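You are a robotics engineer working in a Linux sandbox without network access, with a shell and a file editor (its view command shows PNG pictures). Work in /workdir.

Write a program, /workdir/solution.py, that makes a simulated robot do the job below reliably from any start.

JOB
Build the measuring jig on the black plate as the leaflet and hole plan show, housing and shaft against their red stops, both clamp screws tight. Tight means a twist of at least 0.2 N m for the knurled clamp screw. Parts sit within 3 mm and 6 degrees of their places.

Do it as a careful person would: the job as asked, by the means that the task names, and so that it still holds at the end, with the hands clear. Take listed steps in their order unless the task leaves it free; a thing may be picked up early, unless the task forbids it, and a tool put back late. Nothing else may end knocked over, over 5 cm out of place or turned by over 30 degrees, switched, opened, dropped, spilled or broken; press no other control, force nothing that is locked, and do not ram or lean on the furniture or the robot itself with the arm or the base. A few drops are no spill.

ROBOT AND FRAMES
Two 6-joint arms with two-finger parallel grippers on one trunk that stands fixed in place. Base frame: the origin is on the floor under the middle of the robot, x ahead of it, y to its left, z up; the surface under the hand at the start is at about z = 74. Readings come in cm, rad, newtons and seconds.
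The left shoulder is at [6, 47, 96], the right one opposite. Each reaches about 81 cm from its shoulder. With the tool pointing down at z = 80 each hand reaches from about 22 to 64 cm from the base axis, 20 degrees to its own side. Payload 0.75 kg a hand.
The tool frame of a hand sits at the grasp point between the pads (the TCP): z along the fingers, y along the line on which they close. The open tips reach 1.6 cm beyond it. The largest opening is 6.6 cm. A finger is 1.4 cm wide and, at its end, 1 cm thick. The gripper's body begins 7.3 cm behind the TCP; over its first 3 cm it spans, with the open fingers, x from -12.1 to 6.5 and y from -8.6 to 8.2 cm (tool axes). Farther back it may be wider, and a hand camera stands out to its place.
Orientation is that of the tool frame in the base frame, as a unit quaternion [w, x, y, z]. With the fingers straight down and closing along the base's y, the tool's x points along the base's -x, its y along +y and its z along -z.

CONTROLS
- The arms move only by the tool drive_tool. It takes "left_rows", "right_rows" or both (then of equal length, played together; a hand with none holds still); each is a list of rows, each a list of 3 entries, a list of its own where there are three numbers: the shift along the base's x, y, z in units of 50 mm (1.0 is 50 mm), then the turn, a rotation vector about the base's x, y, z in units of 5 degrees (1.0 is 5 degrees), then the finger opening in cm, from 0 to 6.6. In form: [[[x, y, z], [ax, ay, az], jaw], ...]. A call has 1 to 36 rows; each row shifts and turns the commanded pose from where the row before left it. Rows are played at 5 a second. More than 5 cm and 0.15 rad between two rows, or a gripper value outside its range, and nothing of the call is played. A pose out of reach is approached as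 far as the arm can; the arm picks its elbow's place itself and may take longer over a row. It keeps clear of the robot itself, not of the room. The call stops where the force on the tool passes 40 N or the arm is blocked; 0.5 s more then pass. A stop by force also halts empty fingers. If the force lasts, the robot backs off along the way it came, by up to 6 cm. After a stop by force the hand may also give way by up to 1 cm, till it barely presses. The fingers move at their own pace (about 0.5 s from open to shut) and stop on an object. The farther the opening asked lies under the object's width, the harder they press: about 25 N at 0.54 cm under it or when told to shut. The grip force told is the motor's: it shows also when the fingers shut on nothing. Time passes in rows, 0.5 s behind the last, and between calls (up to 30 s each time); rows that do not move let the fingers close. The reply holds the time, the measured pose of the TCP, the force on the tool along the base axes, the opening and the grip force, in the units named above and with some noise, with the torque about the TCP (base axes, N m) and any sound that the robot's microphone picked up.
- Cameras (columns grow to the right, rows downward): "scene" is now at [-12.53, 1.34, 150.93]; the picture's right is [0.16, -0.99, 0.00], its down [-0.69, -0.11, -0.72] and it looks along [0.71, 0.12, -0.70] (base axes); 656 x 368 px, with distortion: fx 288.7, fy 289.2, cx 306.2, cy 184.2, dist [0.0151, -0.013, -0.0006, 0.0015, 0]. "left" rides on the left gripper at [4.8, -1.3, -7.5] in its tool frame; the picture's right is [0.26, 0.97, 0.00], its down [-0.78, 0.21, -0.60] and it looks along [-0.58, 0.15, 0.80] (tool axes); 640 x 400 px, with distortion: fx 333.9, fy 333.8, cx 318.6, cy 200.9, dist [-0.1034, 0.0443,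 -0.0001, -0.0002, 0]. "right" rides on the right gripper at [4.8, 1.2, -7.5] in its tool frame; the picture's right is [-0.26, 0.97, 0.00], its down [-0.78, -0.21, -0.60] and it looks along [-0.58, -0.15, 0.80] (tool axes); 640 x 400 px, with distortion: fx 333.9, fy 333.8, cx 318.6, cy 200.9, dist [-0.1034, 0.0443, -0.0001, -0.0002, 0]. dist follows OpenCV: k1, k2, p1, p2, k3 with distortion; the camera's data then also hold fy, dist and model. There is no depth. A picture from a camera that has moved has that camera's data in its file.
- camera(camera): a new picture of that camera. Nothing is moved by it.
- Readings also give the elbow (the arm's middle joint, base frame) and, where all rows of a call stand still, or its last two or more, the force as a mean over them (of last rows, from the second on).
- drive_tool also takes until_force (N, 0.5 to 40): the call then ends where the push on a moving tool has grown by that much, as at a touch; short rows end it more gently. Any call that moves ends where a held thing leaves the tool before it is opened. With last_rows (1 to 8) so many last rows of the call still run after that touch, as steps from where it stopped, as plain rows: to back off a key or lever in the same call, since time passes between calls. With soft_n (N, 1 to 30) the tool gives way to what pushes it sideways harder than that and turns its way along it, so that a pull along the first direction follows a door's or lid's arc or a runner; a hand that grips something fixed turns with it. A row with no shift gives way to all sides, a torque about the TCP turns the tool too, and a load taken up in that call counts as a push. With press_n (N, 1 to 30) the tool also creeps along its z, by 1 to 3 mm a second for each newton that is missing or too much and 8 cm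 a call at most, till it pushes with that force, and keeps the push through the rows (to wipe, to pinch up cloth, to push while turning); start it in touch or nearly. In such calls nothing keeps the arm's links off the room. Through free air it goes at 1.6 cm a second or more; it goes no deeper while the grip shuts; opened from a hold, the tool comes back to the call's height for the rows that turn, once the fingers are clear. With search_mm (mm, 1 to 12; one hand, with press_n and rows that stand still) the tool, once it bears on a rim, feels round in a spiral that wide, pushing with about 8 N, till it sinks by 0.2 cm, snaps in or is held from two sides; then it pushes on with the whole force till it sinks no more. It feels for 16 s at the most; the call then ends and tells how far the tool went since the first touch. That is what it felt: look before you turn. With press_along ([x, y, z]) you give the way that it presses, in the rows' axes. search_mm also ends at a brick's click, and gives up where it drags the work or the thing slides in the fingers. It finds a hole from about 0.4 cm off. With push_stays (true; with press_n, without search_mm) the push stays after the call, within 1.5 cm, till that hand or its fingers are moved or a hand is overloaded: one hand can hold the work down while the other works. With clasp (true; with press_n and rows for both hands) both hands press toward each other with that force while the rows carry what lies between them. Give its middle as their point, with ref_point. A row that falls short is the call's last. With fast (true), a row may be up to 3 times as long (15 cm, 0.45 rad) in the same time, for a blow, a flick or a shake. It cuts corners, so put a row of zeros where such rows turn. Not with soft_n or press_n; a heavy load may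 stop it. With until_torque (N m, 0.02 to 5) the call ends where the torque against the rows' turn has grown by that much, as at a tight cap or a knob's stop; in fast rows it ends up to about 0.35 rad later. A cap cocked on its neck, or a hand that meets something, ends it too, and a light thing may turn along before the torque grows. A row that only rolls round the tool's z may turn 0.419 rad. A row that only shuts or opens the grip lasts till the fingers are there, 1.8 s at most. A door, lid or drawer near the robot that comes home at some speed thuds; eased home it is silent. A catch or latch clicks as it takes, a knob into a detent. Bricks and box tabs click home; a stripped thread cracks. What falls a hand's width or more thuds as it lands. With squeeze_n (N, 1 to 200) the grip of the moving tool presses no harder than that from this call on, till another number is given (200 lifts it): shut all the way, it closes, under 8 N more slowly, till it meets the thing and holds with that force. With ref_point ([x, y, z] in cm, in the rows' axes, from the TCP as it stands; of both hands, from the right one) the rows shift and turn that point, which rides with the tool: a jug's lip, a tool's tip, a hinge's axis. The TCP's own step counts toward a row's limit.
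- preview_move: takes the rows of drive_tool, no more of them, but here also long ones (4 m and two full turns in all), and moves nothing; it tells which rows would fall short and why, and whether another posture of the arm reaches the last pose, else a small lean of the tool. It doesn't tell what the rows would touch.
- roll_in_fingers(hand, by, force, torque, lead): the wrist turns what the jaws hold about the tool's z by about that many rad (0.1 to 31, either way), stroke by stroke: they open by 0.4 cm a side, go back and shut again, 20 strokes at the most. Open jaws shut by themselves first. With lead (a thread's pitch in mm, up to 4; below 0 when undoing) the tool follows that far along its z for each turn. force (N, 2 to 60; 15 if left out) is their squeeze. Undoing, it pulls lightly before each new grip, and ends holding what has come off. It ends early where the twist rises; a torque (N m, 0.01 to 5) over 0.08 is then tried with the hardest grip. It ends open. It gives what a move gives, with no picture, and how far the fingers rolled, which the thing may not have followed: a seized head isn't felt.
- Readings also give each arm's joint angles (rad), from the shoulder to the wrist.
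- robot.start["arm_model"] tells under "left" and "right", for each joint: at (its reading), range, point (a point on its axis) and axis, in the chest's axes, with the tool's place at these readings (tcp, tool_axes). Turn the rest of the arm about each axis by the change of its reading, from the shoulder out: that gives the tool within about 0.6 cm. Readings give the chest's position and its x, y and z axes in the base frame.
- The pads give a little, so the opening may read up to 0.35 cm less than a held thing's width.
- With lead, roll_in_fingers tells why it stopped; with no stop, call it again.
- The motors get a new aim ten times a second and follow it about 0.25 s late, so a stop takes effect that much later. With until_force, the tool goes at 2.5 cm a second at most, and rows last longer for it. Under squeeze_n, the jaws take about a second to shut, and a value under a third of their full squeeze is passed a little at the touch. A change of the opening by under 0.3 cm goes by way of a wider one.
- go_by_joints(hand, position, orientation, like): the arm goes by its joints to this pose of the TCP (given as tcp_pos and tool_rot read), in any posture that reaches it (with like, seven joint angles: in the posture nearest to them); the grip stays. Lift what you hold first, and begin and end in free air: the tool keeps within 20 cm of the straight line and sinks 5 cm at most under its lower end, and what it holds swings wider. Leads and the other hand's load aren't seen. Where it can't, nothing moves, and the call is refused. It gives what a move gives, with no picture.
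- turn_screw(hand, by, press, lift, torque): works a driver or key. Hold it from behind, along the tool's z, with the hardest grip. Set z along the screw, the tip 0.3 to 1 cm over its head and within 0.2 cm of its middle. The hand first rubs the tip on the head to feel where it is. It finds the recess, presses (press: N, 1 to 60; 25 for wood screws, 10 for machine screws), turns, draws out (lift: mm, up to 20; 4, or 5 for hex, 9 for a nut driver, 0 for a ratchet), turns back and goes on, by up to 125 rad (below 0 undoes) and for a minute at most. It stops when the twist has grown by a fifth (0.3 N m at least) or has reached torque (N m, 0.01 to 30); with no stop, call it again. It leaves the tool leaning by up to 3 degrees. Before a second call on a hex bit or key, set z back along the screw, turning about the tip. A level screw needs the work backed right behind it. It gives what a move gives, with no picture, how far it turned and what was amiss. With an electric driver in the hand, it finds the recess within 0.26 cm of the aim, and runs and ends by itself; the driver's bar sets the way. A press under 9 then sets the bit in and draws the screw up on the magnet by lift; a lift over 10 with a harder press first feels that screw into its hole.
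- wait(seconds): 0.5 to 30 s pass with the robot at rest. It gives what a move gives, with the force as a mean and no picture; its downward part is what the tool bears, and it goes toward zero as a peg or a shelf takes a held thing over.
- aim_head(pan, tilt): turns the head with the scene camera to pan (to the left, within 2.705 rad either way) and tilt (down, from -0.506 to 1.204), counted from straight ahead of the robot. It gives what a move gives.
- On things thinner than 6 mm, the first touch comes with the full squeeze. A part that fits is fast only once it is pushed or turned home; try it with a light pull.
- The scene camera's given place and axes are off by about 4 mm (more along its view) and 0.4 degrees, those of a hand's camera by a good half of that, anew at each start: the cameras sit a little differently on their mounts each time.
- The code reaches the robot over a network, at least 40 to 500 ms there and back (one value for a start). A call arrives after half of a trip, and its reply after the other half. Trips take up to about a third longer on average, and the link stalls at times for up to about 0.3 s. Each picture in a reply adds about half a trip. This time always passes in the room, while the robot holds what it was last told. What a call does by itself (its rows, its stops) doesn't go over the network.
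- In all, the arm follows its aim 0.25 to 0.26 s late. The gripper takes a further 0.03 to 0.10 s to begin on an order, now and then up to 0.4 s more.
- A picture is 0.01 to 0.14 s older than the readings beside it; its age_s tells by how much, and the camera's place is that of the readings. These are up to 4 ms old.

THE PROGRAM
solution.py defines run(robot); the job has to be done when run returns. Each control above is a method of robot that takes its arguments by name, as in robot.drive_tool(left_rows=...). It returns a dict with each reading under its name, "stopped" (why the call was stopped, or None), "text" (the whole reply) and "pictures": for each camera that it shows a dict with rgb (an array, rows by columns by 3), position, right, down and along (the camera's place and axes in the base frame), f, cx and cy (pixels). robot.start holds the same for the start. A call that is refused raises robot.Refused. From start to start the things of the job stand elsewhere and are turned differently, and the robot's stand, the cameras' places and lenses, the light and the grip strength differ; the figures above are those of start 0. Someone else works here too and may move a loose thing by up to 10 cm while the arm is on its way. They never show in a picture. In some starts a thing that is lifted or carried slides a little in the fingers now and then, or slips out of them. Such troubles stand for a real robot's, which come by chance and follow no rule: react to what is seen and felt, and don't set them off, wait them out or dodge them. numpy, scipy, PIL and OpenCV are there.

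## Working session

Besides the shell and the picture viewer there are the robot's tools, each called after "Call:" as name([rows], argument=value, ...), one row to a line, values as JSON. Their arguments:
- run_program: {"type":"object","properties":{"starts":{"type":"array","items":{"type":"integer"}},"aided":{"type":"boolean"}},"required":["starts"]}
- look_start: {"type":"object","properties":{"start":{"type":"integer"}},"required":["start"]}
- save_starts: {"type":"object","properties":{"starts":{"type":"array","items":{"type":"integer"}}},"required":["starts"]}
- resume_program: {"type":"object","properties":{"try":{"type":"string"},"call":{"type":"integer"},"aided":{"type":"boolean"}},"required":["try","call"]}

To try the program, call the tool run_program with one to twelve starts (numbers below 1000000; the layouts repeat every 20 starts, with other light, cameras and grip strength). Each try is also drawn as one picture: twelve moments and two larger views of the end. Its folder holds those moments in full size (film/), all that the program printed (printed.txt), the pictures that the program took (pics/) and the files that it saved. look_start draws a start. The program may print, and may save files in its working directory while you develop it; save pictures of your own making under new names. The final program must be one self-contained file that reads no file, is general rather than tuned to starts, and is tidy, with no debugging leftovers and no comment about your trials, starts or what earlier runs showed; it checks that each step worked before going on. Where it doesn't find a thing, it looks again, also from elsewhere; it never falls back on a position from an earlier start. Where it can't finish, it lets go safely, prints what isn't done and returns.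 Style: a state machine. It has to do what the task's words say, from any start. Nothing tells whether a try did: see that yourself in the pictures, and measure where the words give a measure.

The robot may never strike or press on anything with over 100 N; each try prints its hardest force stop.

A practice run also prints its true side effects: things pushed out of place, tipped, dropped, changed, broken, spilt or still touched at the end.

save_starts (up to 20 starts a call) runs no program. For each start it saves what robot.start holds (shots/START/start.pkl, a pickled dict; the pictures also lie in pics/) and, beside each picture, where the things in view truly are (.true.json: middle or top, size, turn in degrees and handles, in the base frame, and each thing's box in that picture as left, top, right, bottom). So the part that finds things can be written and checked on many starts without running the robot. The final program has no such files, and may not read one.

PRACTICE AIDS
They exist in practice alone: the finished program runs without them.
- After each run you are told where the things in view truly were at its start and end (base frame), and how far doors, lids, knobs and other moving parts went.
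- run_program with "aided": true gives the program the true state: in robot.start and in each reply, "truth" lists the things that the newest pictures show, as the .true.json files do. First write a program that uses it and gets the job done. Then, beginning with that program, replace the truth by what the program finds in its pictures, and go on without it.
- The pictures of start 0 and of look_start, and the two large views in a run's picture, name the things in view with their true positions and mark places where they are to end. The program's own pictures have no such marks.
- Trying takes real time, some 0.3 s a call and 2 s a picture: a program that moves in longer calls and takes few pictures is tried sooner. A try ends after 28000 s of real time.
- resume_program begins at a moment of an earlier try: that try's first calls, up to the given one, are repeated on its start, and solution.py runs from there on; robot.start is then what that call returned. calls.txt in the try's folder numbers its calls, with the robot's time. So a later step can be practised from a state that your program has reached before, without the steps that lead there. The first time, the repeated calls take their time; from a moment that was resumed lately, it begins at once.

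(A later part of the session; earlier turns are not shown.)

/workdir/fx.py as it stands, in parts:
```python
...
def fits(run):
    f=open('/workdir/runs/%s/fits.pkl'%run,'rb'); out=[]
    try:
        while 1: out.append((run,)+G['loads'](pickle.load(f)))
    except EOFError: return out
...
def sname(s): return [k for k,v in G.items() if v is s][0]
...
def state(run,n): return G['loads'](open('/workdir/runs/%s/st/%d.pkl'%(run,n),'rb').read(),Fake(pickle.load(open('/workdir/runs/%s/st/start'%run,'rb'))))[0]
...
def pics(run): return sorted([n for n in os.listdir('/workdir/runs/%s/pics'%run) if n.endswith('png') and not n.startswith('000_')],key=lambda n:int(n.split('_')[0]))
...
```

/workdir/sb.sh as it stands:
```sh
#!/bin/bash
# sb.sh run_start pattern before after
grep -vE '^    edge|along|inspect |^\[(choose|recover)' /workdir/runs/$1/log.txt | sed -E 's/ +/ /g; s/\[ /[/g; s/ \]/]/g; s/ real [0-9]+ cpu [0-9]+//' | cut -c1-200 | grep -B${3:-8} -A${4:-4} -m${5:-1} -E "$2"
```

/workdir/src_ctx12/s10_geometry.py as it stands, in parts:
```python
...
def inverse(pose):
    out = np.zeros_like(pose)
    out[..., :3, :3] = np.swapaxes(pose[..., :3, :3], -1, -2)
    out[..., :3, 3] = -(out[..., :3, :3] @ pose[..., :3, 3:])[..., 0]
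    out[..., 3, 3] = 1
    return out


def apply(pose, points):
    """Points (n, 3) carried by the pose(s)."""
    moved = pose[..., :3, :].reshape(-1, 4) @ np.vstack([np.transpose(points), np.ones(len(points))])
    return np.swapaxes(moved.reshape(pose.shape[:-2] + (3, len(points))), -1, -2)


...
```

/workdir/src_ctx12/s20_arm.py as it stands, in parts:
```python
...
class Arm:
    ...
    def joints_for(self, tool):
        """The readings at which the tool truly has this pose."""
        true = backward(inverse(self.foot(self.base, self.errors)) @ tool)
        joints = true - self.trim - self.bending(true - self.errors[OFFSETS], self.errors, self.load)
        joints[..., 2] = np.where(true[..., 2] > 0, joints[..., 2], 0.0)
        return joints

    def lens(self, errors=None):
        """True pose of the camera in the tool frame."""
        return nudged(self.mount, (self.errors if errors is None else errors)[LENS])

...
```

```bash
cd /workdir; cat > a.py <<'EOF'
from fx import *
import glob
np.set_printoptions(precision=2,suppress=True,linewidth=200)
for d in sorted(glob.glob('runs/019_start*')):
    r=d[5:]; F=fits(r); job=state(r,max(int(n[:-4]) for n in os.listdir(d+'/st') if n[0]!='s')); P=pics(r)
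    for k,rec in enumerate(F):
        if sname(rec[2])=='SCREW' and len(rec[5]) and np.allclose(np.ravel(rec[5][0])[:3],(.2,.2,.06)) :
            pid,cam,_,_=rec[4][0]; arm=[a for a in job.cell.arms if a.side in P[pid-1]][0]
            T=cam@inverse(arm.lens()); p=apply(inverse(T),apply(rec[3],np.array([[0,0,1.5]])))[0]
            print(r[1:],rec[1],arm.side,'sup %.2f'%rec[7][1],'head in tool',p,'joints',arm.joints_for(T),'y',T[:3,1])
EOF
timeout 500 python3 -u a.py
```

```text
19_start22 1105 right sup 0.64 head in tool [-2.01 -0.11  5.12] joints [0.36 1.02 1.03 1.28 0.85 1.41] y [ 0.96 -0.27 -0.01]
19_start22 1514 right sup 0.84 head in tool [ 1.78 -0.22  5.28] joints [ 0.86  0.98  0.92 -0.49  0.81  0.91] y [-0.25  0.97 -0.  ]
19_start24 825 right sup 0.78 head in tool [-2.15 -0.33  5.15] joints [0.73 0.98 1.1  1.23 0.72 1.42] y [ 1.    0.   -0.01]
19_start24 1097 right sup 0.81 head in tool [-2.12 -0.12  5.61] joints [ 1.19  0.9   1.26 -1.44  0.34 -1.5 ] y [ 0.71 -0.7   0.  ]
19_start25 892 left sup 0.94 head in tool [-2.03 -0.24  4.8 ] joints [-1.15  1.1   0.88  0.97  1.47  1.2 ] y [ 0.51 -0.86  0.  ]
19_start25 1213 right sup 0.82 head in tool [2.47 0.54 5.15] joints [ 0.93  1.04  0.86  0.73  0.69 -1.04] y [-1.   -0.    0.01]
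19_start26 1068 right sup 0.78 head in tool [-2.22  0.09  4.88] joints [0.51 1.02 1.04 1.12 0.84 1.35] y [ 1.   -0.    0.01]
19_start26 1480 right sup 0.93 head in tool [ 1.59 -0.16  5.19] joints [ 0.75  1.03  0.83  0.54  0.87 -1.13] y [-1.   -0.01  0.02]
19_start30 1262 right sup 0.64 head in tool [-1.94 -0.17  4.72] joints [0.51 1.08 0.93 1.1  0.69 1.57] y [ 0.97 -0.26  0.  ]
19_start30 1802 right sup 0.26 head in tool [-2.   -0.13  4.76] joints [ 1.03  1.05  0.98 -1.2   0.64 -1.59] y [ 0.25 -0.97  0.  ]
19_start30 1941 left sup 0.81 head in tool [2.31 0.03 5.17] joints [-0.58  0.95  0.97 -0.72  0.78  1.1 ] y [ 0.97  0.25 -0.02]
19_start31 736 right sup 0.83 head in tool [-1.86  0.88  5.67] joints [ 1.1   1.11  0.85 -0.81  0.37 -2.09] y [ 0.72 -0.7  -0.02]
19_start31 1076 left sup 0.32 head in tool [-1.84 -0.04  4.97] joints [-1.06  0.86  1.38  0.71  1.57  0.75] y [ 0.87 -0.49 -0.01]
19_start34 1051 right sup 0.79 head in tool [-1.22  0.4   5.51] joints [0.58 1.01 1.08 1.22 0.89 1.3 ] y [ 1.    0.01 -0.01]
19_start34 1410 right sup 0.83 head in tool [-1.72  0.22  5.02] joints [ 1.22  1.06  0.97 -1.18  0.88 -1.53] y [ 0.25 -0.97  0.  ]
19_start37 820 right sup 0.71 head in tool [-2.15  0.49  4.79] joints [0.73 0.96 1.25 1.57 0.68 1.09] y [ 1.   -0.    0.01]
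19_start37 1150 right sup 0.89 head in tool [2.19 0.1  5.2 ] joints [ 0.96  1.07  0.76  0.57  0.78 -0.91] y [-1.   -0.01  0.03]
19_start39 1206 right sup 0.83 head in tool [1.5  0.52 5.32] joints [ 0.66  1.01  0.82  0.27  0.85 -0.59] y [-0.87  0.5   0.01]
19_start39 1580 right sup 0.79 head in tool [1.73 0.67 5.23] joints [ 0.73  0.99  0.92  0.56  0.77 -0.95] y [-0.96  0.27  0.03]
19_start48 819 right sup 0.75 head in tool [-2.37 -0.55  5.93] joints [0.58 0.98 1.09 1.25 0.81 1.42] y [1.   0.   0.01]
19_start48 1162 right sup 0.81 head in tool [-2.32 -0.29  5.16] joints [ 1.22  1.01  1.04 -1.16  0.8  -1.36] y [ 0.25 -0.97 -0.02]
19_start49 888 right sup 0.84 head in tool [-1.81  0.45  5.02] joints [0.62 0.99 1.11 1.2  0.79 1.39] y [ 1.    0.01 -0.  ]
19_start49 1305 right sup 0.83 head in tool [-1.79  0.28  5.54] joints [ 1.27  1.03  1.06 -1.34  0.83 -1.27] y [ 0.27 -0.96 -0.01]
19_start80 920 right sup 0.81 head in tool [-1.98  0.46  4.98] joints [0.6  1.   1.09 1.23 0.83 1.39] y [ 1.    0.01 -0.02]
19_start80 1231 right sup 0.87 head in tool [-1.73  0.98  5.62] joints [ 1.25  1.06  0.97 -1.19  0.85 -1.4 ] y [ 0.26 -0.97 -0.01]
```

```bash
cd /workdir; cat src/s45_find.py
```

```text
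# ---------------------------------------------------------------------------------------------
# Finding things: colours in several views mark out space, shapes are laid into it, edges decide
# ---------------------------------------------------------------------------------------------

def colour_covers(view):
    """How surely each pixel shows the mat, and each of the things' colours."""
    red, blue, _ = chroma(view)
    mat = table_cover(view).astype(np.float32)

    def around(image, weight):
        small = cv2.resize(np.dstack([image * weight, weight + 1e-3]), None, fx=0.25, fy=0.25, interpolation=cv2.INTER_AREA)
        small = cv2.GaussianBlur(small, (0, 0), 7)
        return cv2.resize(small[..., 0] / small[..., 1], image.shape[::-1])

    plain = mat
    for _ in range(3):
        redder = cv2.GaussianBlur(red, (0, 0), 0.8) - around(red, plain)
        plain = mat * ramp(-np.hypot(redder * np.where(redder > 0, 1, 0.6), 0.6 * (blue - around(blue, plain))), -0.125, -0.05)
    mat = plain
    covers = {'mat': mat, 'blue': ramp(blue, 0.33, 0.5) * ramp(-red, 0.1, 0.3),
              'red': ramp(red, 0.45, 0.7) * ramp(blue, -0.45, -0.3),
              'green': ramp(-red, 0.4, 0.6) * ramp(-blue, 0.22, 0.38),
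              'yellow': ramp(red, -0.2, -0.05) * ramp(-red, -0.6, -0.4) * ramp(-blue, 0.3, 0.5)}
    covers['grey'] = np.maximum(1 - sum(covers.values()), 0)
    return covers


def depths(shape, pose, eye, rays, grow=0.0):
    """How far along each unit ray the posed shape begins."""
    eye, rays = apply(inverse(pose), eye[None])[0], rays @ pose[:3, :3]
    toward = shape.centre - eye
    near = toward @ toward - np.maximum(rays @ toward, 0) ** 2 < (shape.radius + 2 * grow) ** 2
    found = np.full(len(rays), np.inf)
    found[near] = shape.entry(eye, rays[near], grow)
    return found


def heights(bodies, spots):
    """Height of the topmost surface over each (x, y)."""
    eye = np.r_[spots.mean(0), 1e4]
    rays = unit(np.c_[spots, np.zeros(len(spots))] - eye)
    tops = [eye[Z] + rays[:, Z] * depths(shape, pose, eye, rays) for shape, pose in bodies]
    return np.max(tops + [np.full(len(spots), TABLE)], 0)


class Clues:
    """What a view shows beyond the known bodies, at half its resolution. Where one of them is the
    background (`backed`), a grey thing cannot be told from it."""

    def __init__(self, view, mat, walls, grow=0.2):
        self.view, self.eye, self.grow = view, place(view.pose), grow
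        self.shape = view.grey[::2, ::2].shape
        self.rays = view.rays(2 * grid(*map(np.arange, self.shape))[:, ::-1])
        self.covers = {colour: cover[::2, ::2].ravel() for colour, cover in colour_covers(view).items()}
        landing = self.eye + self.rays * ((TABLE - self.eye[Z]) / np.minimum(self.rays[:, Z], -1e-3))[:, None]
        self.backed = np.zeros(len(self.rays), bool)
        self.depth = np.where(within(mat, landing, 0.3), np.inf, 0)
        for (shape, pose), margin in [(body, 0.12) for body in view.fingers] + [(body, 1.0) for body in walls]:
            open_ = np.nonzero(self.depth)[0]
            self.depth[open_[np.isfinite(depths(shape, pose, self.eye, self.rays[open_], margin))]] = 0

    def explain(self, shape, pose, colour):
        """Account for a body. On a large flat top, what differs from it in brightness still counts."""
        depth = depths(shape, pose, self.eye, self.rays, self.grow)
        front = np.nonzero(depth < self.depth)[0]
        self.depth[front] = depth[front]
        self.covers[colour][front] = self.covers['grey'][front] = 0
        self.backed[front] = True
        if shape in (PLATE, PIN_RACK, SCREW_RACK):
            self.covers['yellow'][front] *= cv2.medianBlur(np.uint8(255 * self.covers['yellow'].reshape(self.shape)), 5).ravel()[front] / 255
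            local = apply(inverse(pose), self.eye + self.rays[front] * depth[front, None])
            top = shape.corners[shape.corners[:, Z] == shape.corners[:, Z].max()].max(0)
            top = front[(local[:, Z] > top[Z]) & (np.abs(local[:, :2]) < top[:2] - 0.5).all(1)]
            if len(top) > 200:
                shade = np.log(cv2.medianBlur(np.uint8(self.view.grey), 9)[::2, ::2].ravel()[top] + 8.0)
                self.backed[top] = False
                coloured = sum(self.covers[one][top] for one in ('blue', 'red', 'green', 'yellow'))
                self.covers['grey'][top] = ramp(np.abs(shade - np.median(shade)), 0.2, 0.45) * np.maximum(1 - coloured, 0)

    def weigh(self, points, colour):
        """For each point: how much this view has to say, and from -1 to 1 whether it shows the colour."""
        pixels, distance = self.view.pixels(points), length(points - self.eye.astype(points.dtype))
        inside, (columns, rows) = self.view.inside(pixels), (pixels.T / 2 + 0.5).astype(np.int32)
        cells = inside * (rows * self.shape[1] + columns)
        weight = inside * (distance < self.depth[cells] + 2 * self.grow) * np.minimum(28 / distance, 1.2) ** 2
        verdict = 1.3 * self.covers[colour] - 0.7 * self.covers['mat'] - 0.3
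        if colour == 'grey':
            weight *= 1 - 0.75 * self.backed[cells]
        else:
            verdict += 0.55 * self.covers['grey']
        return weight, verdict[cells]


def evidence(clues, points, colour):
    points, total, weights = np.asfortranarray(points, np.float32), 0.0, 0.3
    for one in clues:
        weight, verdict = one.weigh(points, colour)
        total, weights = total + weight * verdict, weights + weight
    return total / weights


def lay_into(kind, seed, field, ground):
    """The (score, pose) at which the kind best fills the field, for each way to lie and to face.
    A small thing close to a higher one may also lean or hang at any angle."""
    shape, small, found = kind.shape, kind.shape.radius < 5.3, []

    def rank(poses, feet, lie):
        if lie is not None:
            under = apply(poses, feet - shape.centre)
            poses[:, Z, 3] += (ground(under) - under[..., Z]).max(1)
        scores = field(apply(poses, kind.filling - shape.centre)).mean(1)
        scores -= np.maximum(field(apply(poses, kind.halo - shape.centre)), 0).mean(1)
        scores -= 0.08 if lie is None else 0.15 * length(poses[:, Z, :3] - lie[Z, :3])
        order = np.argsort(-scores)
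        return poses[order], scores[order]

    def improve(poses, feet, lie):
        lean = 0.2 * (small and feet is kind.feet)
        for spread in (1.0, 1.0, 0.6, 0.4, 0.2) if lie is not None and small else (1.4, 1.0, 1.0, 0.7, 0.5, 0.4, 0.3, 0.2, 0.1):
            poses = np.repeat(poses[:8], 24, 0)
            moves = RANDOM.normal(size=(len(poses), 6)) * spread * np.r_[np.full(3, 0.1 * shape.radius), lean, lean, 0.2]
            moves[::24], moves[::2, 3:5], moves[::3, 5] = 0, 0, 0
            poses[:, :3, 3] += moves[:, :3]
            poses[:, :3, :3] = Rotation.from_rotvec(moves[:, 3:]).as_matrix() @ poses[:, :3, :3]
            poses, scores = rank(poses, feet, lie)
        return scores[0], poses[0] @ shift(*-shape.centre)

    ways = [(lie, kind.feet) for lie in kind.lies]
    if kind.spigot and ground(seed) > TABLE + 1.5:
        ways.append((UPRIGHT, kind.feet[kind.feet[:, Z] > shape.corners[:, Z].min() + kind.spigot - 0.02]))
    filled = field.points[(field.values.ravel() > 0.6 * field.values.max()) & (length(field.points[:, :2] - seed) < 2)]
    if small and ground.values.max() > TABLE + 1 and len(filled):
        ways.append((None, kind.feet))
    for lie, feet in ways:
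        if lie is None:
            poses = shift(*RANDOM.choice(filled, 2000).T)
            poses[:, :3, :3] = Rotation.from_quat(RANDOM.normal(size=(2000, 4))).as_matrix()
            poses = poses @ shift(*(shape.centre - RANDOM.choice(kind.filling, 2000)).T)
        else:
            steps = np.linspace(-0.6, 0.6, 7) * min(shape.radius, 6)
            spots = grid(steps, steps, [0] if abs(lie[Z, Z]) == 1 and len(kind.twins) > 2 else np.arange(0, 360, 15) * DEG)
            poses = shift(seed[X] + spots[:, 0], seed[Y] + spots[:, 1]) @ turn(Z, spots[:, 2]) @ lie
        poses, scores = rank(poses, feet, lie)
        poses = poses[scores > max(scores[0] - 0.3, -0.1)]
        for _ in range(4):
            if len(poses):
                alike = np.einsum('pij,tij->pt', poses[:, :3, :3], poses[0, :3, :3] @ kind.twins[:, :3, :3]).max(1) > 2.2
                found.append(improve(poses[alike], feet, lie))
                poses = poses[~alike]
    return found


def recognise(kinds, seed, clues, bodies):
    """The likeliest (merit, thing) of these kinds around the seed."""
    reach = max(kind.shape.radius + 0.6 * min(kind.shape.radius, 6) for kind in kinds) + 0.5
    step = max(0.17, reach / 36)
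    ground = Lookup(lambda spots: heights(bodies, spots), seed[:2] - reach, seed[:2] + reach, step)
    probes = np.c_[seed[:2] + min(reach / 3, 3) * grid([-1, 0, 1], [-1, 0, 1]), np.full(9, ground(seed) + 1.2)]
    says = np.array([one.weigh(probes, 'grey')[0].sum() for one in clues])
    clues = [clues[k] for k in np.argsort(-says)[:6] if says[k] > 0.5]
    if not clues:
        return 0.0, None
    field = Lookup(lambda points: evidence(clues, points, kinds[0].colour) * (points[:, Z] > ground(points) - step / 2),
                   np.r_[seed[:2] - reach, TABLE - step], np.r_[seed[:2] + reach, min(ground.values.max() + 7, 8)], step)
    guesses = sorted([(score, pose, kind) for kind in kinds for score, pose in lay_into(kind, seed, field, ground)],
                     key=lambda guess: -guess[0])
    guesses = [guess for guess in guesses[:10] if guess[0] > max(0.1, guesses[0][0] - 0.25)]
    views, results = [one.view for one in clues], []
    for stage, count in enumerate((10, 3)):
        results = []
        for score, pose, kind in guesses[:count]:
            lean = 0.004 if kind.shape.radius > 5.3 else 0.08
            reaches = (0.3, 0.2, 0.12, 0.08) if stage else np.geomspace(0.3 + 0.08 * kind.shape.radius, 0.2, 4 if lean > 0.01 else 8)
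            pose, support, extent = fit(kind.shape, pose, views[:3 + 2 * stage], (0.4, 0.4, 0.15, lean, lean, 0.3), bodies, reaches)
            DEBUG and print('      ', kind.name, seed, '%.2f %.2f %.0f' % (score, support, extent), place(pose), pose[2, :3], stage)
            results.append((support * extent / (extent + 3) + 0.25 * score, score, pose, kind))
        results.sort(key=lambda result: -result[0])
        guesses = [result[1:] for result in results if result[0] > max(0.45, results[0][0] - 0.15)]
    return (results[0][0], Thing(results[0][3], results[0][2])) if results else (0.0, None)


def find_things(clues, known, centre, reach):
    """The things within reach of the centre that the clues show and that are not known yet, and
    the places where something shows that is not recognised."""
    things, doubts = list(known), []

    def missing(kinds):
        return [kind for kind in kinds if sum(thing.kind is kind for thing in things) < kind.count]

    def taken(seed, among):
        return any(thing.shape.distance(apply(inverse(thing.pose), np.r_[seed, thing.middle()[Z]][None]))[0] < 0.5
                   for thing in among if thing.kind is not PIN_RACKS)

    for one in clues:
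        one.explain(PLATE, UPRIGHT, 'grey')
        for thing in things:
            one.explain(thing.shape, thing.pose, thing.kind.colour)
    for group in LOOKALIKES:
        if not missing(group):
            continue
        bodies = [(PLATE, UPRIGHT)] + [(thing.shape, thing.pose) for thing in things]
        ground = Lookup(lambda spots: heights(bodies, spots), centre - reach, centre + reach, 0.6)
        blur = 0.3 * group[0].shape.radius / ground.step
        strength = np.max([evidence(clues, np.c_[ground.points, ground.values.ravel() + lift], group[0].colour)
                           for lift in (0.6, 1.9, 3.6, 5.6)[:4 if SCREWS in group else 2]], 0).reshape(ground.size)
        strength = ramp(strength, 0.2, 0.6)
        strength = cv2.GaussianBlur(strength, (0, 0), blur) - cv2.GaussianBlur(strength, (0, 0), 3.5 * blur)
        DEBUG and MAPS.append(strength)
        peaks = np.nonzero(((strength == cv2.dilate(strength, np.ones((5, 5)))) & (strength > 0.08)).ravel())[0]
        for seed in ground.points[peaks[np.argsort(-strength.ravel()[peaks])][:sum(kind.count for kind in missing(group)) + 4]]:
            if missing(group) and not taken(seed, [thing for thing in things if thing.kind in group]):
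                for _ in range(3):
                    merit, thing = recognise(missing(group), seed, clues, bodies)
                    if not 0.3 < merit < 0.66 or thing.shape.radius < 5.3:
                        break
                if merit > 0.66:
                    things.append(thing)
                    bodies.append((thing.shape, thing.pose))
                    for one in clues:
                        one.explain(thing.shape, thing.pose, thing.kind.colour)
                else:
                    doubts.append((merit, seed, group))
        if missing([PIN_RACKS]):
            break
    doubts = [seed for _, seed, group in sorted(doubts, key=lambda doubt: -doubt[0])
              if missing(group) and not taken(seed, things)]
    return things[len(known):], doubts
DEBUG = False; MAPS = []
def LOG(*a): print(*a)
```

```bash
cd /workdir; cat src/s50_cell.py
```

```text
# ---------------------------------------------------------------------------------------------
# The robot among the things: safe ways and good places to look from
# ---------------------------------------------------------------------------------------------

TABLE_HEIGHT = 74.0
SKY, STRETCHED = 9.0, 0.75
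PARKED = np.array([0.0, -0.15, 2.1, 0.0, 1.19, 0.0])


def headings():
    """Orientations of the tool to look with, for an arm that reaches out along x."""
    angles = np.vstack([grid([0], [0], np.arange(0, 360, 40)),
                        grid([0, -50, 50, -100, 100], [22, 42], np.arange(0, 360, 40))]) * DEG
    return turn(Z, angles[:, 0]) @ turn(Y, -angles[:, 1]) @ FINGERS_DOWN @ turn(Z, angles[:, 2] + angles[:, 0])


HEADINGS = headings()


def within_limits(joints, margin=0.0):
    return ((joints >= JOINT_LOW + margin) & (joints <= JOINT_HIGH - margin)).all(-1)


def joint_path(arm, stations):
    """Readings from one station to the next, a row apart; slower toward the end."""
    path = []
    for start, end in zip(stations[:-1], stations[1:]):
        probe = arm.tool(np.linspace(start, end, 6))
        steps = gap(probe[:-1], probe[1:])
        count = max(length(steps[:, :3]).sum() / 3.8, length(steps[:, 3:]).sum() / 0.125, np.abs(end - start).max() / 0.15)
        path += list(np.linspace(start, end, int(count) + 2)[1:])
    before = path[-2] if len(path) > 1 else stations[0]
    return np.array(path[:-1] + [0.3 * before + 0.7 * path[-1], path[-1]])


class Cell:
    """Only one arm is out at a time; the other is parked over its own side of the table."""

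    def __init__(self, robot):
        self.robot = robot
        self.arms = [Arm(robot, side) for side in ('left', 'right')]
        for arm in self.arms:
            arm.base = shift(z=TABLE - TABLE_HEIGHT)
        self.calibration, self.working = None, None
        self.sheets, self.things, self.views = [], [], []
        self.mat, self.seen_mat, self.lost = None, PLATE.corners[:, :2], None
        self.failures = []

    @contextlib.contextmanager
    def trying(self, tool):
        """A setback in this block leaves the pose of the tool among the failures."""
        self.failures.append(tool)
        yield
        self.failures.pop()

    def regret(self, tools):
        """A cost for poses of the tool like those in which steps have failed."""
        counts = np.zeros(len(tools), int)
        for failed in self.failures:
            counts += np.abs((tools - failed) * [5, 5, 5, 1]).max((1, 2)) < 1
        return np.array([0, 4, 12, np.inf])[np.minimum(counts, 3)]

    def bodies(self, but=None):
        return bodies_of(thing for thing in self.things if thing is not but)

    def walls(self, arm):
        """What stands higher than the work."""
        base = self.arms[0].base
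        bodies = [(SHEET, pose) for pose in self.sheets] + [(DECK, base)] + [(TURRET, base @ one.shoulder) for one in self.arms]
        return bodies + [(PARKED_ARM, base @ one.shoulder) for one in self.arms if one is not arm]

    def outline(self, arm):
        """Points of the hand and of what it holds, and the room that they need."""
        points, needs = hand_points(arm.opening)
        if arm.held is None:
            return points, needs
        skin = apply(arm.grip, arm.held.shape.skin[::3])
        return np.vstack([points, skin]), np.r_[needs, np.full(len(skin), 0.1)]

    def rise(self, arm):
        """Lift the hand above the work: straight up, or else from the shoulder."""
        missing = SKY - apply(arm.tool(), self.outline(arm)[0])[:, Z].min()
        if missing > 1.0:
            path = arm.line(shift(z=missing) @ arm.tool(), 1.5)
            if not within_limits(path, -0.08).all():
                path = np.linspace(arm.joints, arm.joints - [0, missing / 40, 0, 0, 0, 0], len(path) + 1)[1:]
            arm.insist(arm.follow(path, learn=False) or not arm.reply['stopped'])

    def travel(self, arm, goal):
        """Go to these readings through the free air above the work. With the elbow stretched, the
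        friction in the joints can read as a great force; the way is then taken up again."""
        if self.working not in (None, arm):
            self.park(self.working)
        self.working = arm
        for _ in range(4):
            self.rise(arm)
            arm.find_aim()
            arrived = arm.follow(self.free_way(arm, goal))
            if arrived or arm.joints[ELBOW] > STRETCHED or not arm.held:
                break
        arm.insist(arrived)

    def free_way(self, arm, goal):
        points, needs = self.outline(arm)
        ends = np.array([arm.joints, goal])
        raised, folded = ends - [0, 0.17, 0, 0, 0, 0], ends.copy()
        folded[:, 1:3] = PARKED[1:3] - [0.1, 0.2]
        ways = []
        for vias in ([], raised[:1], raised[1:], raised, folded[:1], folded[1:], folded):
            path = joint_path(arm, [ends[0], *vias, goal])
            room = clearance(arm.tool(np.vstack([ends[0], path])), points, needs + 1.5, self.walls(arm), SKY - 2.5)
            ways.append((min(room.min() - min(room[0], room[-1], 0) + 0.4, 0), -len(ways), path))
            if ways[-1][0] == 0:
                break
        shortfall, _, path = max(ways, key=lambda way: way[:2])
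        if shortfall < -1.2:
            raise Setback('no free way for the %s arm' % arm.side)
        return path

    def park(self, arm):
        self.working = arm
        arm.trim = np.zeros(6)
        self.travel(arm, PARKED)
        self.working = None

    def draw_back(self):
        """From the start poses: fold each arm toward its own shoulder first, then swing it out."""
        for arm in self.arms:
            arm.find_aim()
            arm.follow(joint_path(arm, [arm.joints, np.r_[arm.joints[0], PARKED[1:]] - [0, 0.05, 0.1, 0, 0, 0]]), learn=False)
        for arm in self.arms:
            self.park(arm)

    def head_view(self, base):
        picture = self.robot.camera(camera='scene')['pictures']['scene']
        return View(picture, base @ camera_pose(picture))

    def find_work(self):
        """Find the plate, the sheets and the mat with the head camera, make the plate the world, and
        calibrate both arms on it."""
        for pan, tilt in ((0, 0.8), (0.3, 0.72), (-0.3, 0.72), (0, 0.6), (0, 0.95)):
            self.robot.aim_head(pan=pan, tilt=tilt)
            view = self.head_view(np.eye(4))
            plate = find_plate(view, TABLE_HEIGHT)
            sheets = [] if plate is None else find_sheets(view, plate)
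            if len(sheets) == 2:
                break
        else:
            raise Setback('the plate and its sheets do not show')
        self.calibration, self.views = Calibration(self.arms, inverse(plate)), []
        for arm in self.arms:
            self.sheets = [arm.base @ sheet for sheet in sheets]
            self.calibrate(arm)
        view.pose = arm.base @ view.pose
        self.sheets, self.mat = [arm.base @ sheet for sheet in sheets], mat_outline(bare_mat([view]), self.seen_mat)

    def viewpoints(self, arm, targets, distance, margin=0.0):
        """Readings from which the hand's camera looks down at one of the targets from about that far."""
        away = targets - place(arm.foot(arm.base, arm.errors))
        tools = (turn(Z, np.arctan2(away[:, Y], away[:, X]))[:, None] @ HEADINGS).reshape(-1, 4, 4)
        cameras = tools @ arm.lens()
        along = cameras[:, :3, Z]
        tools[:, :3, 3] = np.repeat(targets, len(HEADINGS), 0) - distance * along - place(cameras)
        points, needs = (values[::4] for values in hand_points(FULL_OPENING))
        lowest = tools[:, Z, 3] + (tools[:, Z, :3] @ points.T).min(1)
        tools[:, :3, 3] += along * (np.maximum(SKY + margin - lowest, 0) / np.minimum(along[:, Z], -0.1))[:, None]
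        joints = arm.joints_for(tools)
        good = within_limits(joints, 0.1) & (along[:, Z] < -0.55)
        good[good] = clearance(tools[good], points, needs + 2 + margin, self.walls(arm), -np.inf) > 0
        return joints[good]

    def sights(self, arm, tools, spots, opening=FULL_OPENING):
        """For each pose of the tool and each spot: how well the spot shows, and the direction to it."""
        local = apply(inverse(tools), spots)
        camera = Camera(self.robot.start['pictures'][arm.side], arm.lens())
        seen = camera.inside(camera.pixels(local), 25)
        seen[seen] = ~hidden(finger_bodies(np.eye(4), opening), place(camera.pose), local[seen], 0.3)
        sight = spots - place(tools @ camera.pose)[:, None]
        return seen * np.minimum((22 / length(sight)) ** 2, 1.5) * ramp(-unit(sight)[..., Z], 0.35, 0.65), unit(sight)

    def look_from(self, arm, joints):
        self.travel(arm, joints)
        arm.set_jaw(FULL_OPENING, 1 if arm.opening > FULL_OPENING - 0.3 else 4)
        return HandView(arm)

    def sight_plate(self, view):
        """Add the view to the calibration if it shows the plate's rings."""
        settled = self.calibration.count(view.arm) >= 3
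        guess = view.pose if settled else guess_from_lattice(view)
        found = None if guess is None else pose_from_rings(view, guess, PLAIN_HOLES, (1.0, 0.05), 8)
        if found is not None:
            self.calibration.add(view.arm, *found[:2])
            for one in self.views + [view]:
                one.update()

    def calibrate(self, arm, wanted=5):
        """Look at the plate from postures that differ as much as they can."""
        taken = []
        while self.calibration.count(arm) < wanted:
            if len(taken) == 3 * wanted:
                raise Setback('the %s camera does not find the holes of the plate' % arm.side)
            rough = self.calibration.count(arm) < 2
            joints = self.viewpoints(arm, grid([-2, 2], [-4, 0, 4], [0]), 25 if rough else 20, 6 if rough else 1)
            quality = self.sights(arm, arm.tool(joints), PLAIN_HOLES)[0].sum(1)
            merit = np.minimum(quality / quality.max(), 1.0 if rough else 0.65) * 6 - 0.25 * length(joints - arm.joints)
            if taken:
                merit += np.minimum(length((joints[:, None] - taken) * [2, 2, 2, 1.5, 1.5, 0.7]).min(1), 2.0)
            taken.append(joints[merit.argmax()])
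            view = self.look_from(arm, taken[-1])
            self.sight_plate(view)
            self.views.append(view)

    def plan_views(self, spots, count, interest=1.0, seen=1.0, arms=None, distance=27.0):
        """The (arm, readings) that add most to what the views so far, where `seen`, show of these spots."""
        targets = spots[np.unique((spots / 10).round(), axis=0, return_index=True)[1]] if len(spots) > 20 else spots.mean(0)[None]
        targets = targets + RANDOM.normal(size=targets.shape) * [1, 1, 0]
        choices = [(arm, self.viewpoints(arm, targets, distance)) for arm in arms or self.arms]
        choices = [(arm, joints[::len(joints) // 500 + 1]) for arm, joints in choices if len(joints)]
        if not choices:
            raise Setback('there is no place to look from')
        weights, ways = map(np.concatenate, zip(*[self.sights(arm, arm.tool(joints), spots) for arm, joints in choices]))
        choices = [(arm, one) for arm, joints in choices for one in joints]
        ease = np.array([(1.0 if self.working in (None, arm) else 0.8) / (1 + 0.03 * np.abs(one[3:] - PARKED[3:]).sum())
                         for arm, one in choices])
        known = np.tile(0.08 * np.eye(3), (len(spots), 1, 1))

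        def learn(weight, way):
            known[:] += weight[:, None, None] * (np.eye(3) - way[:, :, None] * way[:, None, :])

        for view in self.views:
            weight, way = self.sights(view.arm, view.tool[None], spots)
            learn(weight[0] * seen, way[0])
        chosen = []
        for _ in range(count):
            doubt = np.linalg.inv(known)
            gains = np.log1p(weights * (np.trace(doubt, 0, 1, 2) - np.einsum('csi,sij,csj->cs', ways, doubt, ways, optimize=True)))
            best = ((gains * interest).sum(1) * ease).argmax()
            learn(weights[best], ways[best])
            chosen.append(choices[best])
        return sorted(chosen, key=lambda choice: (choice[0] is not self.working, choice[0].side, abs(choice[1][0])))

    def open_mat(self, step):
        """Points over the mat, a little beyond its seen edges, that lie before the sheets and in reach."""
        spots = grid(np.arange(-40, 50, step), np.arange(-80, 80, step), [TABLE + 1])
        good = within(self.mat, spots, -1)
        good &= np.min([length(spots - place(arm.base @ arm.shoulder)) for arm in self.arms], 0) < 78
        for sheet in self.sheets:
            local = apply(inverse(sheet), spots)
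            good &= (local[:, X] < -1) | ((np.abs(local[:, Y]) > 22) & (local[:, X] < 4))
        return spots[good]

    def glance(self, spots):
        """How much each spot calls for a closer look, judged by the head camera."""
        if self.working:
            self.park(self.working)
        view = self.head_view(self.arms[0].base)
        clues = Clues(view, self.mat, self.walls(None), 1.0)
        for shape, pose in self.bodies():
            clues.explain(shape, pose, 'grey')
        around = (spots[:, None] + grid(*[np.linspace(-2, 2, 9)] * 2, [0])).reshape(-1, 3)
        weight, bare = clues.weigh(around, 'mat')[0], seen_as(view, table_cover(view))(around)
        clear = weight * (hidden(self.bodies(), place(view.pose), around, 1.0) == 0) > 0
        strange = ((bare < 0.5) * clear).reshape(len(spots), -1).sum(1)
        return 0.02 + 0.25 * (1 - clear.reshape(len(spots), -1).mean(1)) + np.interp(strange, [0, 4, 50, 81], [0, 1, 1, 0.3])

    def forget(self, thing):
        """The thing has to be found anew; most likely it is near where it was."""
        self.things.remove(thing)
        self.lost = thing

    def lacking(self, kinds):
        return [kind for kind in kinds if sum(thing.kind is kind for thing in self.things) < kind.count]

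    def search(self, kinds, near=None, rounds=6):
        """Look until all things of these kinds are known: first around a place, if one is given, then
        everywhere, and again from other sides where something shows that isn't recognised."""
        doubts = []
        for attempt in range(rounds):
            spots, centre, reach = self.open_mat(3.5), np.zeros(2), np.array([45.0, 75.0])
            if near is not None and attempt < 2:
                spots, centre, reach = spots[length(spots[:, :2] - near[:2]) < 13], near[:2], 18.0
                interest, count = 1 / (1 + (length(spots[:, :2] - centre) / 7) ** 2), 2
            else:
                interest, count = self.glance(spots), 3 if self.things else 10
            doubtful = np.any([length(spots[:, :2] - doubt) < 3 for doubt in doubts[:3]] + [np.zeros(len(spots), bool)], 0)
            plan = self.plan_views(spots, count, interest + 2 * doubtful, 1 - 0.8 * doubtful, distance=24 if doubts else 27)
            self.views += [self.look_from(arm, joints) for arm, joints in plan]
            if not self.things:
                bare = bare_mat(self.views)
                self.sheets = [settle_sheet(sheet, bare) for sheet in self.sheets]
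            self.seen_mat = mat_outline(bare_mat(self.views), self.seen_mat)
            clues = [Clues(view, self.seen_mat, self.walls(view.arm)) for view in self.views]
            found, doubts = find_things(clues, self.things, centre, reach)
            self.things += found
            LOG('search', attempt, len(self.views), [kind.name for kind in self.lacking(kinds)], np.array(doubts[:4]).round().tolist())
            if not self.lacking(kinds):
                return
        raise Setback('not found: ' + ', '.join(kind.name for kind in self.lacking(kinds)))
```

```bash
cd /workdir; for s in 22 24 25 26 30 34 37 39 48 49 80; do echo "== $s $(tail -1 runs/019_start$s/log.txt | cut -c1-60)"; grep -E "^SETBACK|!!" runs/019_start$s/log.txt | cut -c1-150; grep "put right" runs/019_start$s/printed.txt; done
```

```text
== 22 END 1802 237 2828.7 4037.9175939559937 87.167552941
SETBACK the shaft is not well seated at the vees
== 24 END 1347 176 2357.7 2949.0648102760315 64.713621254
SETBACK the heel post is not where it was
== 25 END 1463 196 2411.9 3160.0007667541504 70.397325558
SETBACK the heel post is not where it was
== 26 END 2041 245 3996.8 5194.903331756592 86.550948085
SETBACK the housing is not where it was
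SETBACK the screw does not tighten
SETBACK the screw does not tighten
The housing has to be put right.
== 30 END 2258 287 3442.2 4543.865522384644 86.327304363
SETBACK the clamp screw is not where it was
SETBACK the clamp screw is not where it was
SETBACK the rest post is not where it was
SETBACK the shaft is not well seated at the vees
SETBACK the housing has slid too far in the fingers
   !! 1035 stopped in row 9 (right hand): the held thing left the tool; the commanded pose is now the measured one {'stopped in row 9 (right hand)': '
SETBACK the right arm was stopped: stopped in row 9 (right hand): the held thing left the tool; the commanded pose is now the measured one
SETBACK the clamp screw is not well seated at D4
The strap has to be put right.
== 34 END 1703 213 2742.2 3523.667346715927 104.596160038
SETBACK the housing is not where it was
   !! 1074 stopped in row 4 (left hand): the force on the tool passed its limit at 40 N (the readings are from after the stop); the commanded pose is 
SETBACK the stroke round the screw was cut short
== 37 END 1558 201 2681.5 3696.1992592811584 65.693108228
SETBACK the screw does not tighten
== 39 END 1843 249 3002.3 3891.460429906845 84.780371996
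SETBACK the clamp screw is not where it was
SETBACK the housing is not well seated at the rests
SETBACK the strap is not where it was
== 48 END 1427 179 2336.8 3003.4946405887604 68.944392258
   !! 1400 stopped in row 6 (left hand): the torque grew by the amount asked; the commanded pose is now the measured one {'stopped in row 6 (left hand
== 49 END 1523 200 2686.0 3653.2494192123413 71.347610491
SETBACK the clamp screw is not where it was
== 80 END 1482 204 2464.9 3287.142999649048 66.285959595
SETBACK the shaft is not well seated at the vees
```

```bash
cd /workdir; for s in 80 22 30; do ./sb.sh 019_start$s "shaft is not well" 14 0 | grep -v "^ e \|sync" | cut -c1-150; echo; done
```

```text
 trim 5 [-0.1 0.14 0. 0.01 -0.04 -0.02]
 in hand 0.90 0.90 18.3 [-0.56 0.98 -0.4 -0. 0.4 0.2] 2.31
 trim 3 [0.03 -0.15 0.32 -0.02 -0.01 0.04]
 in hand 0.92 0.92 18.3 [-0.04 0.03 -0.17 -0. -0. -0.03] 2.31
 laid -0.02 [-1. 0.73 -0.16 0.58 -0.44 0.]
 trim 3 [-0.11 -0.01 -0.18 -0.02 0.01 -0.02]
 pushed 0.90 [1.32] [0. 0. 0. 0. 0. 0.]
 trim 3 [0.16 -0.23 0.14 -0.02 -0.01 -0.05]
 pushed 0.90 [0.26] [0. 0. 0. 0. 0. 0.]
 trim 3 [0.03 0.06 -0.09 -0.01 0. -0.04]
 pushed 0.90 [-0.37] [0. 0. 0. 0. 0. 0.]
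 trim 6 [-0.07 0.48 -0.37 0.05 0.01 0.07]
 confirm 0.91 19.9 [-1. -0.05 -0.03 -0. 0.23 -0.2] [1.01]
 locate ['0.87', '0.91', '0.91'] [-1.24 -0.84 -0.45 0. 0.32 -0.22] [0.28 -12.01 2.97]
SETBACK the shaft is not well seated at the vees

 pushed 0.84 [-1.38] [-4.06 0. 0. 0. 0. 0.]
 trim 7 [-0.06 -0.04 -0.01 -0.01 -0. 0.]
 pushed 0.83 [-1.32] [-4.52 0. 0. 0. 0. 0.]
 trim 7 [0.12 0.23 -0.1 -0.01 0. -0.02]
 pushed 0.81 [-1.28] [-4.95 0. 0. 0. 0. 0.]
 trim 7 [0.01 0.03 -0. 0. 0.01 -0.]
 pushed 0.81 [-1.25] [-5.35 0. 0. 0. 0. 0.]
 trim 7 [-0.06 0.02 0.14 0.01 0.01 0.02]
 pushed 0.78 [-1.21] [-5.73 0. 0. 0. 0. 0.]
 trim 7 [0.06 -0.04 0.04 0. 0.01 0.01]
 pushed 0.74 [-1.14] [-6.09 0. 0. 0. 0. 0.]
 trim 14 [0.13 0.09 -0.1 -0.01 0.01 0.04]
 confirm 0.92 23.9 [2.3 -0.12 -0.1 0. -0.18 0.] [-2.31]
 locate ['0.90', '0.94', '0.94'] [0.96 -0.47 -1.09 0. -0.05 -0.06] [0.58 -12.01 2.9]
SETBACK the shaft is not well seated at the vees

 trim 6 [-0.5 0.27 -0.21 -0.03 -0.05 -0.03]
 in hand 0.91 0.91 18.2 [-0.32 -0.11 -0.46 -0.05 -0.16 -0.14] 2.33
 trim 4 [0.12 -0.01 0.08 -0.03 0.01 -0.02]
 in hand 0.89 0.89 18.2 [0. -0.01 -0.12 -0.03 -0.04 -0.09] 2.33
 laid 0.00 [-0.49 0.71 0.04 0.61 -1.07 -0.05]
 trim 4 [0.06 0.08 0.01 0.03 0. 0.]
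 pushed 0.92 [0.02] [0. 0. 0. 0. 0. 0.]
 trim 3 [-0.26 -0.14 0.08 -0.04 0.03 -0.03]
 pushed 0.89 [-1.62] [0. 0. 0. 0. 0. 0.]
 trim 4 [0.05 -0.13 -0.28 0.02 -0.01 0.05]
 pushed 0.91 [-0.35] [0. 0. 0. 0. 0. 0.]
 trim 9 [0.09 0.24 0.09 0.05 -0.03 -0.01]
 confirm 0.93 20.1 [-1.36 -0.06 -0.07 -0. 0.24 0.17] [1.37]
 locate ['0.90', '0.94', '0.94'] [-1.4 -1.52 -0.83 -0. 0.07 -0.06] [0.26 -12. 2.93]
SETBACK the shaft is not well seated at the vees
```

```bash
cd /workdir; ./sb.sh 019_start30 "housing has slid" 14 16 | grep -v "^ e \|sync" | cut -c1-170; echo ------; ./sb.sh 019_start34 "cut short" 12 3 | cut -c1-210
```

```text
 apart A9 -0.12
[fetch] call 854 pic 143 sim 1304 housing [-10.49 -29.94 -0.69] > the rests right cost 5.7 lean 45d w3.5
 locate ['0.82', '0.82', '0.81'] [0.38 0.23 0.15 -2.13 -0.56 -0.01] [-12.01 -30.16 -2.08]
 locate ['0.80', '0.82', '0.82'] [-0.57 -0.12 -0.64 2.45 0.67 0.04] [-12.07 -30.17 -2.14]
 locate ['0.79', '0.82', '0.82'] [-0.08 0.08 0.07 -0.02 0.02 -0.01] [-12.07 -30.16 -2.14]
 off [-0.23 -0. 0.48 -0. -0.18 0.]
 grip [-0.23 -0. 0.48 -0. -0.18 0.] 3.56 3.5 33.3
 truth [-10.5 -30. 0.2] yaw 43.0 tilt 0 est-true [-0.09 0.72 -9.38]
[put] call 868 pic 146 sim 1325 lean 45d
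 trim 3 [0.01 0.05 -0.86 -0.03 -0. -0.06]
 in hand 0.57 0.86 25.1 [-0.76 -0.24 0.34 -0.29 9.71 1.68] 3.56
SETBACK the housing has slid too far in the fingers
 truth [1.6 2.5 5.2] yaw -92.0 tilt 9 est-true [0.17 -0.25 -0.9]
 no rings 20
 in hand 0.88 0.88 24.7 [-0.41 -0.06 0. 0.16 -0.09 0.17] 3.56
 laid -0.19 [1.27 0.94 -2.03 0.14 -0.57 -0.29]
 no rings 23
 locate ['0.83', '0.82', '0.81'] [0.28 -1.36 0.04 -1.15 -0.96 -0.63] [-14.74 -28.34 -2.19]
[inspect] call 890 pic 149 sim 1364 
 trim 24 [-0.1 -0.14 -0.23 -0.02 0.05 -0.02]
 trim 29 [-0.02 0.23 0.07 0.02 -0.03 0.02]
 trim 25 [-0.06 -0.01 -0.02 0.01 0.01 -0.07]
 apart A9 -0.10
------
 trim 18 [-0.27 -0.83 0.21 -0.07 0.15 -0.01]
 apart A9 -0.09
 apart A3 0.01
 apart A5 0.01
 apart C2 -0.03
[run_down] call 1066 pic 171 sim 1679 
 arc left 120.0 33.750000000000014 -0.5555702330196023
 sync True [-4.29 8.57 -16.34 -1.52 8.64 0.49] [-2.89 1.5 -1.39 -0.62 -3.34 -1.61 -1.31 4.71 -6.44 -0.44 6.13 -0.73]
 no rings 16
 screw 0.88 [2.96 -2.97 4.76] expected 4.79 0.5103271610477798
 !! 1074 stopped in row 4 (left hand): the force on the tool passed its limit at 40 N (the readings are from after the stop); the commanded pose is now the measured one {'stopped in row 4 (left hand)'
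 stroke 2.45 twist -0.04 [-0.12, -0.17, -0.14] [-7.9, 11.7, -0.5] [0.17 0.63 2.28 0.17 0.17 118.66]
SETBACK the stroke round the screw was cut short
[inspect] call 1076 pic 172 sim 1696 
 sync False [-3.08 -1.51 -10.17 -2.84 2.43 -0.74] [-2.53 1.5 0.39 -0.62 1.68 -0.26 -0.77 3.27 -9.64 1.84 6.13 -0.73]
 trim 14 [-0.31 -0.34 0.16 0.07 0.07 -0.01]
```

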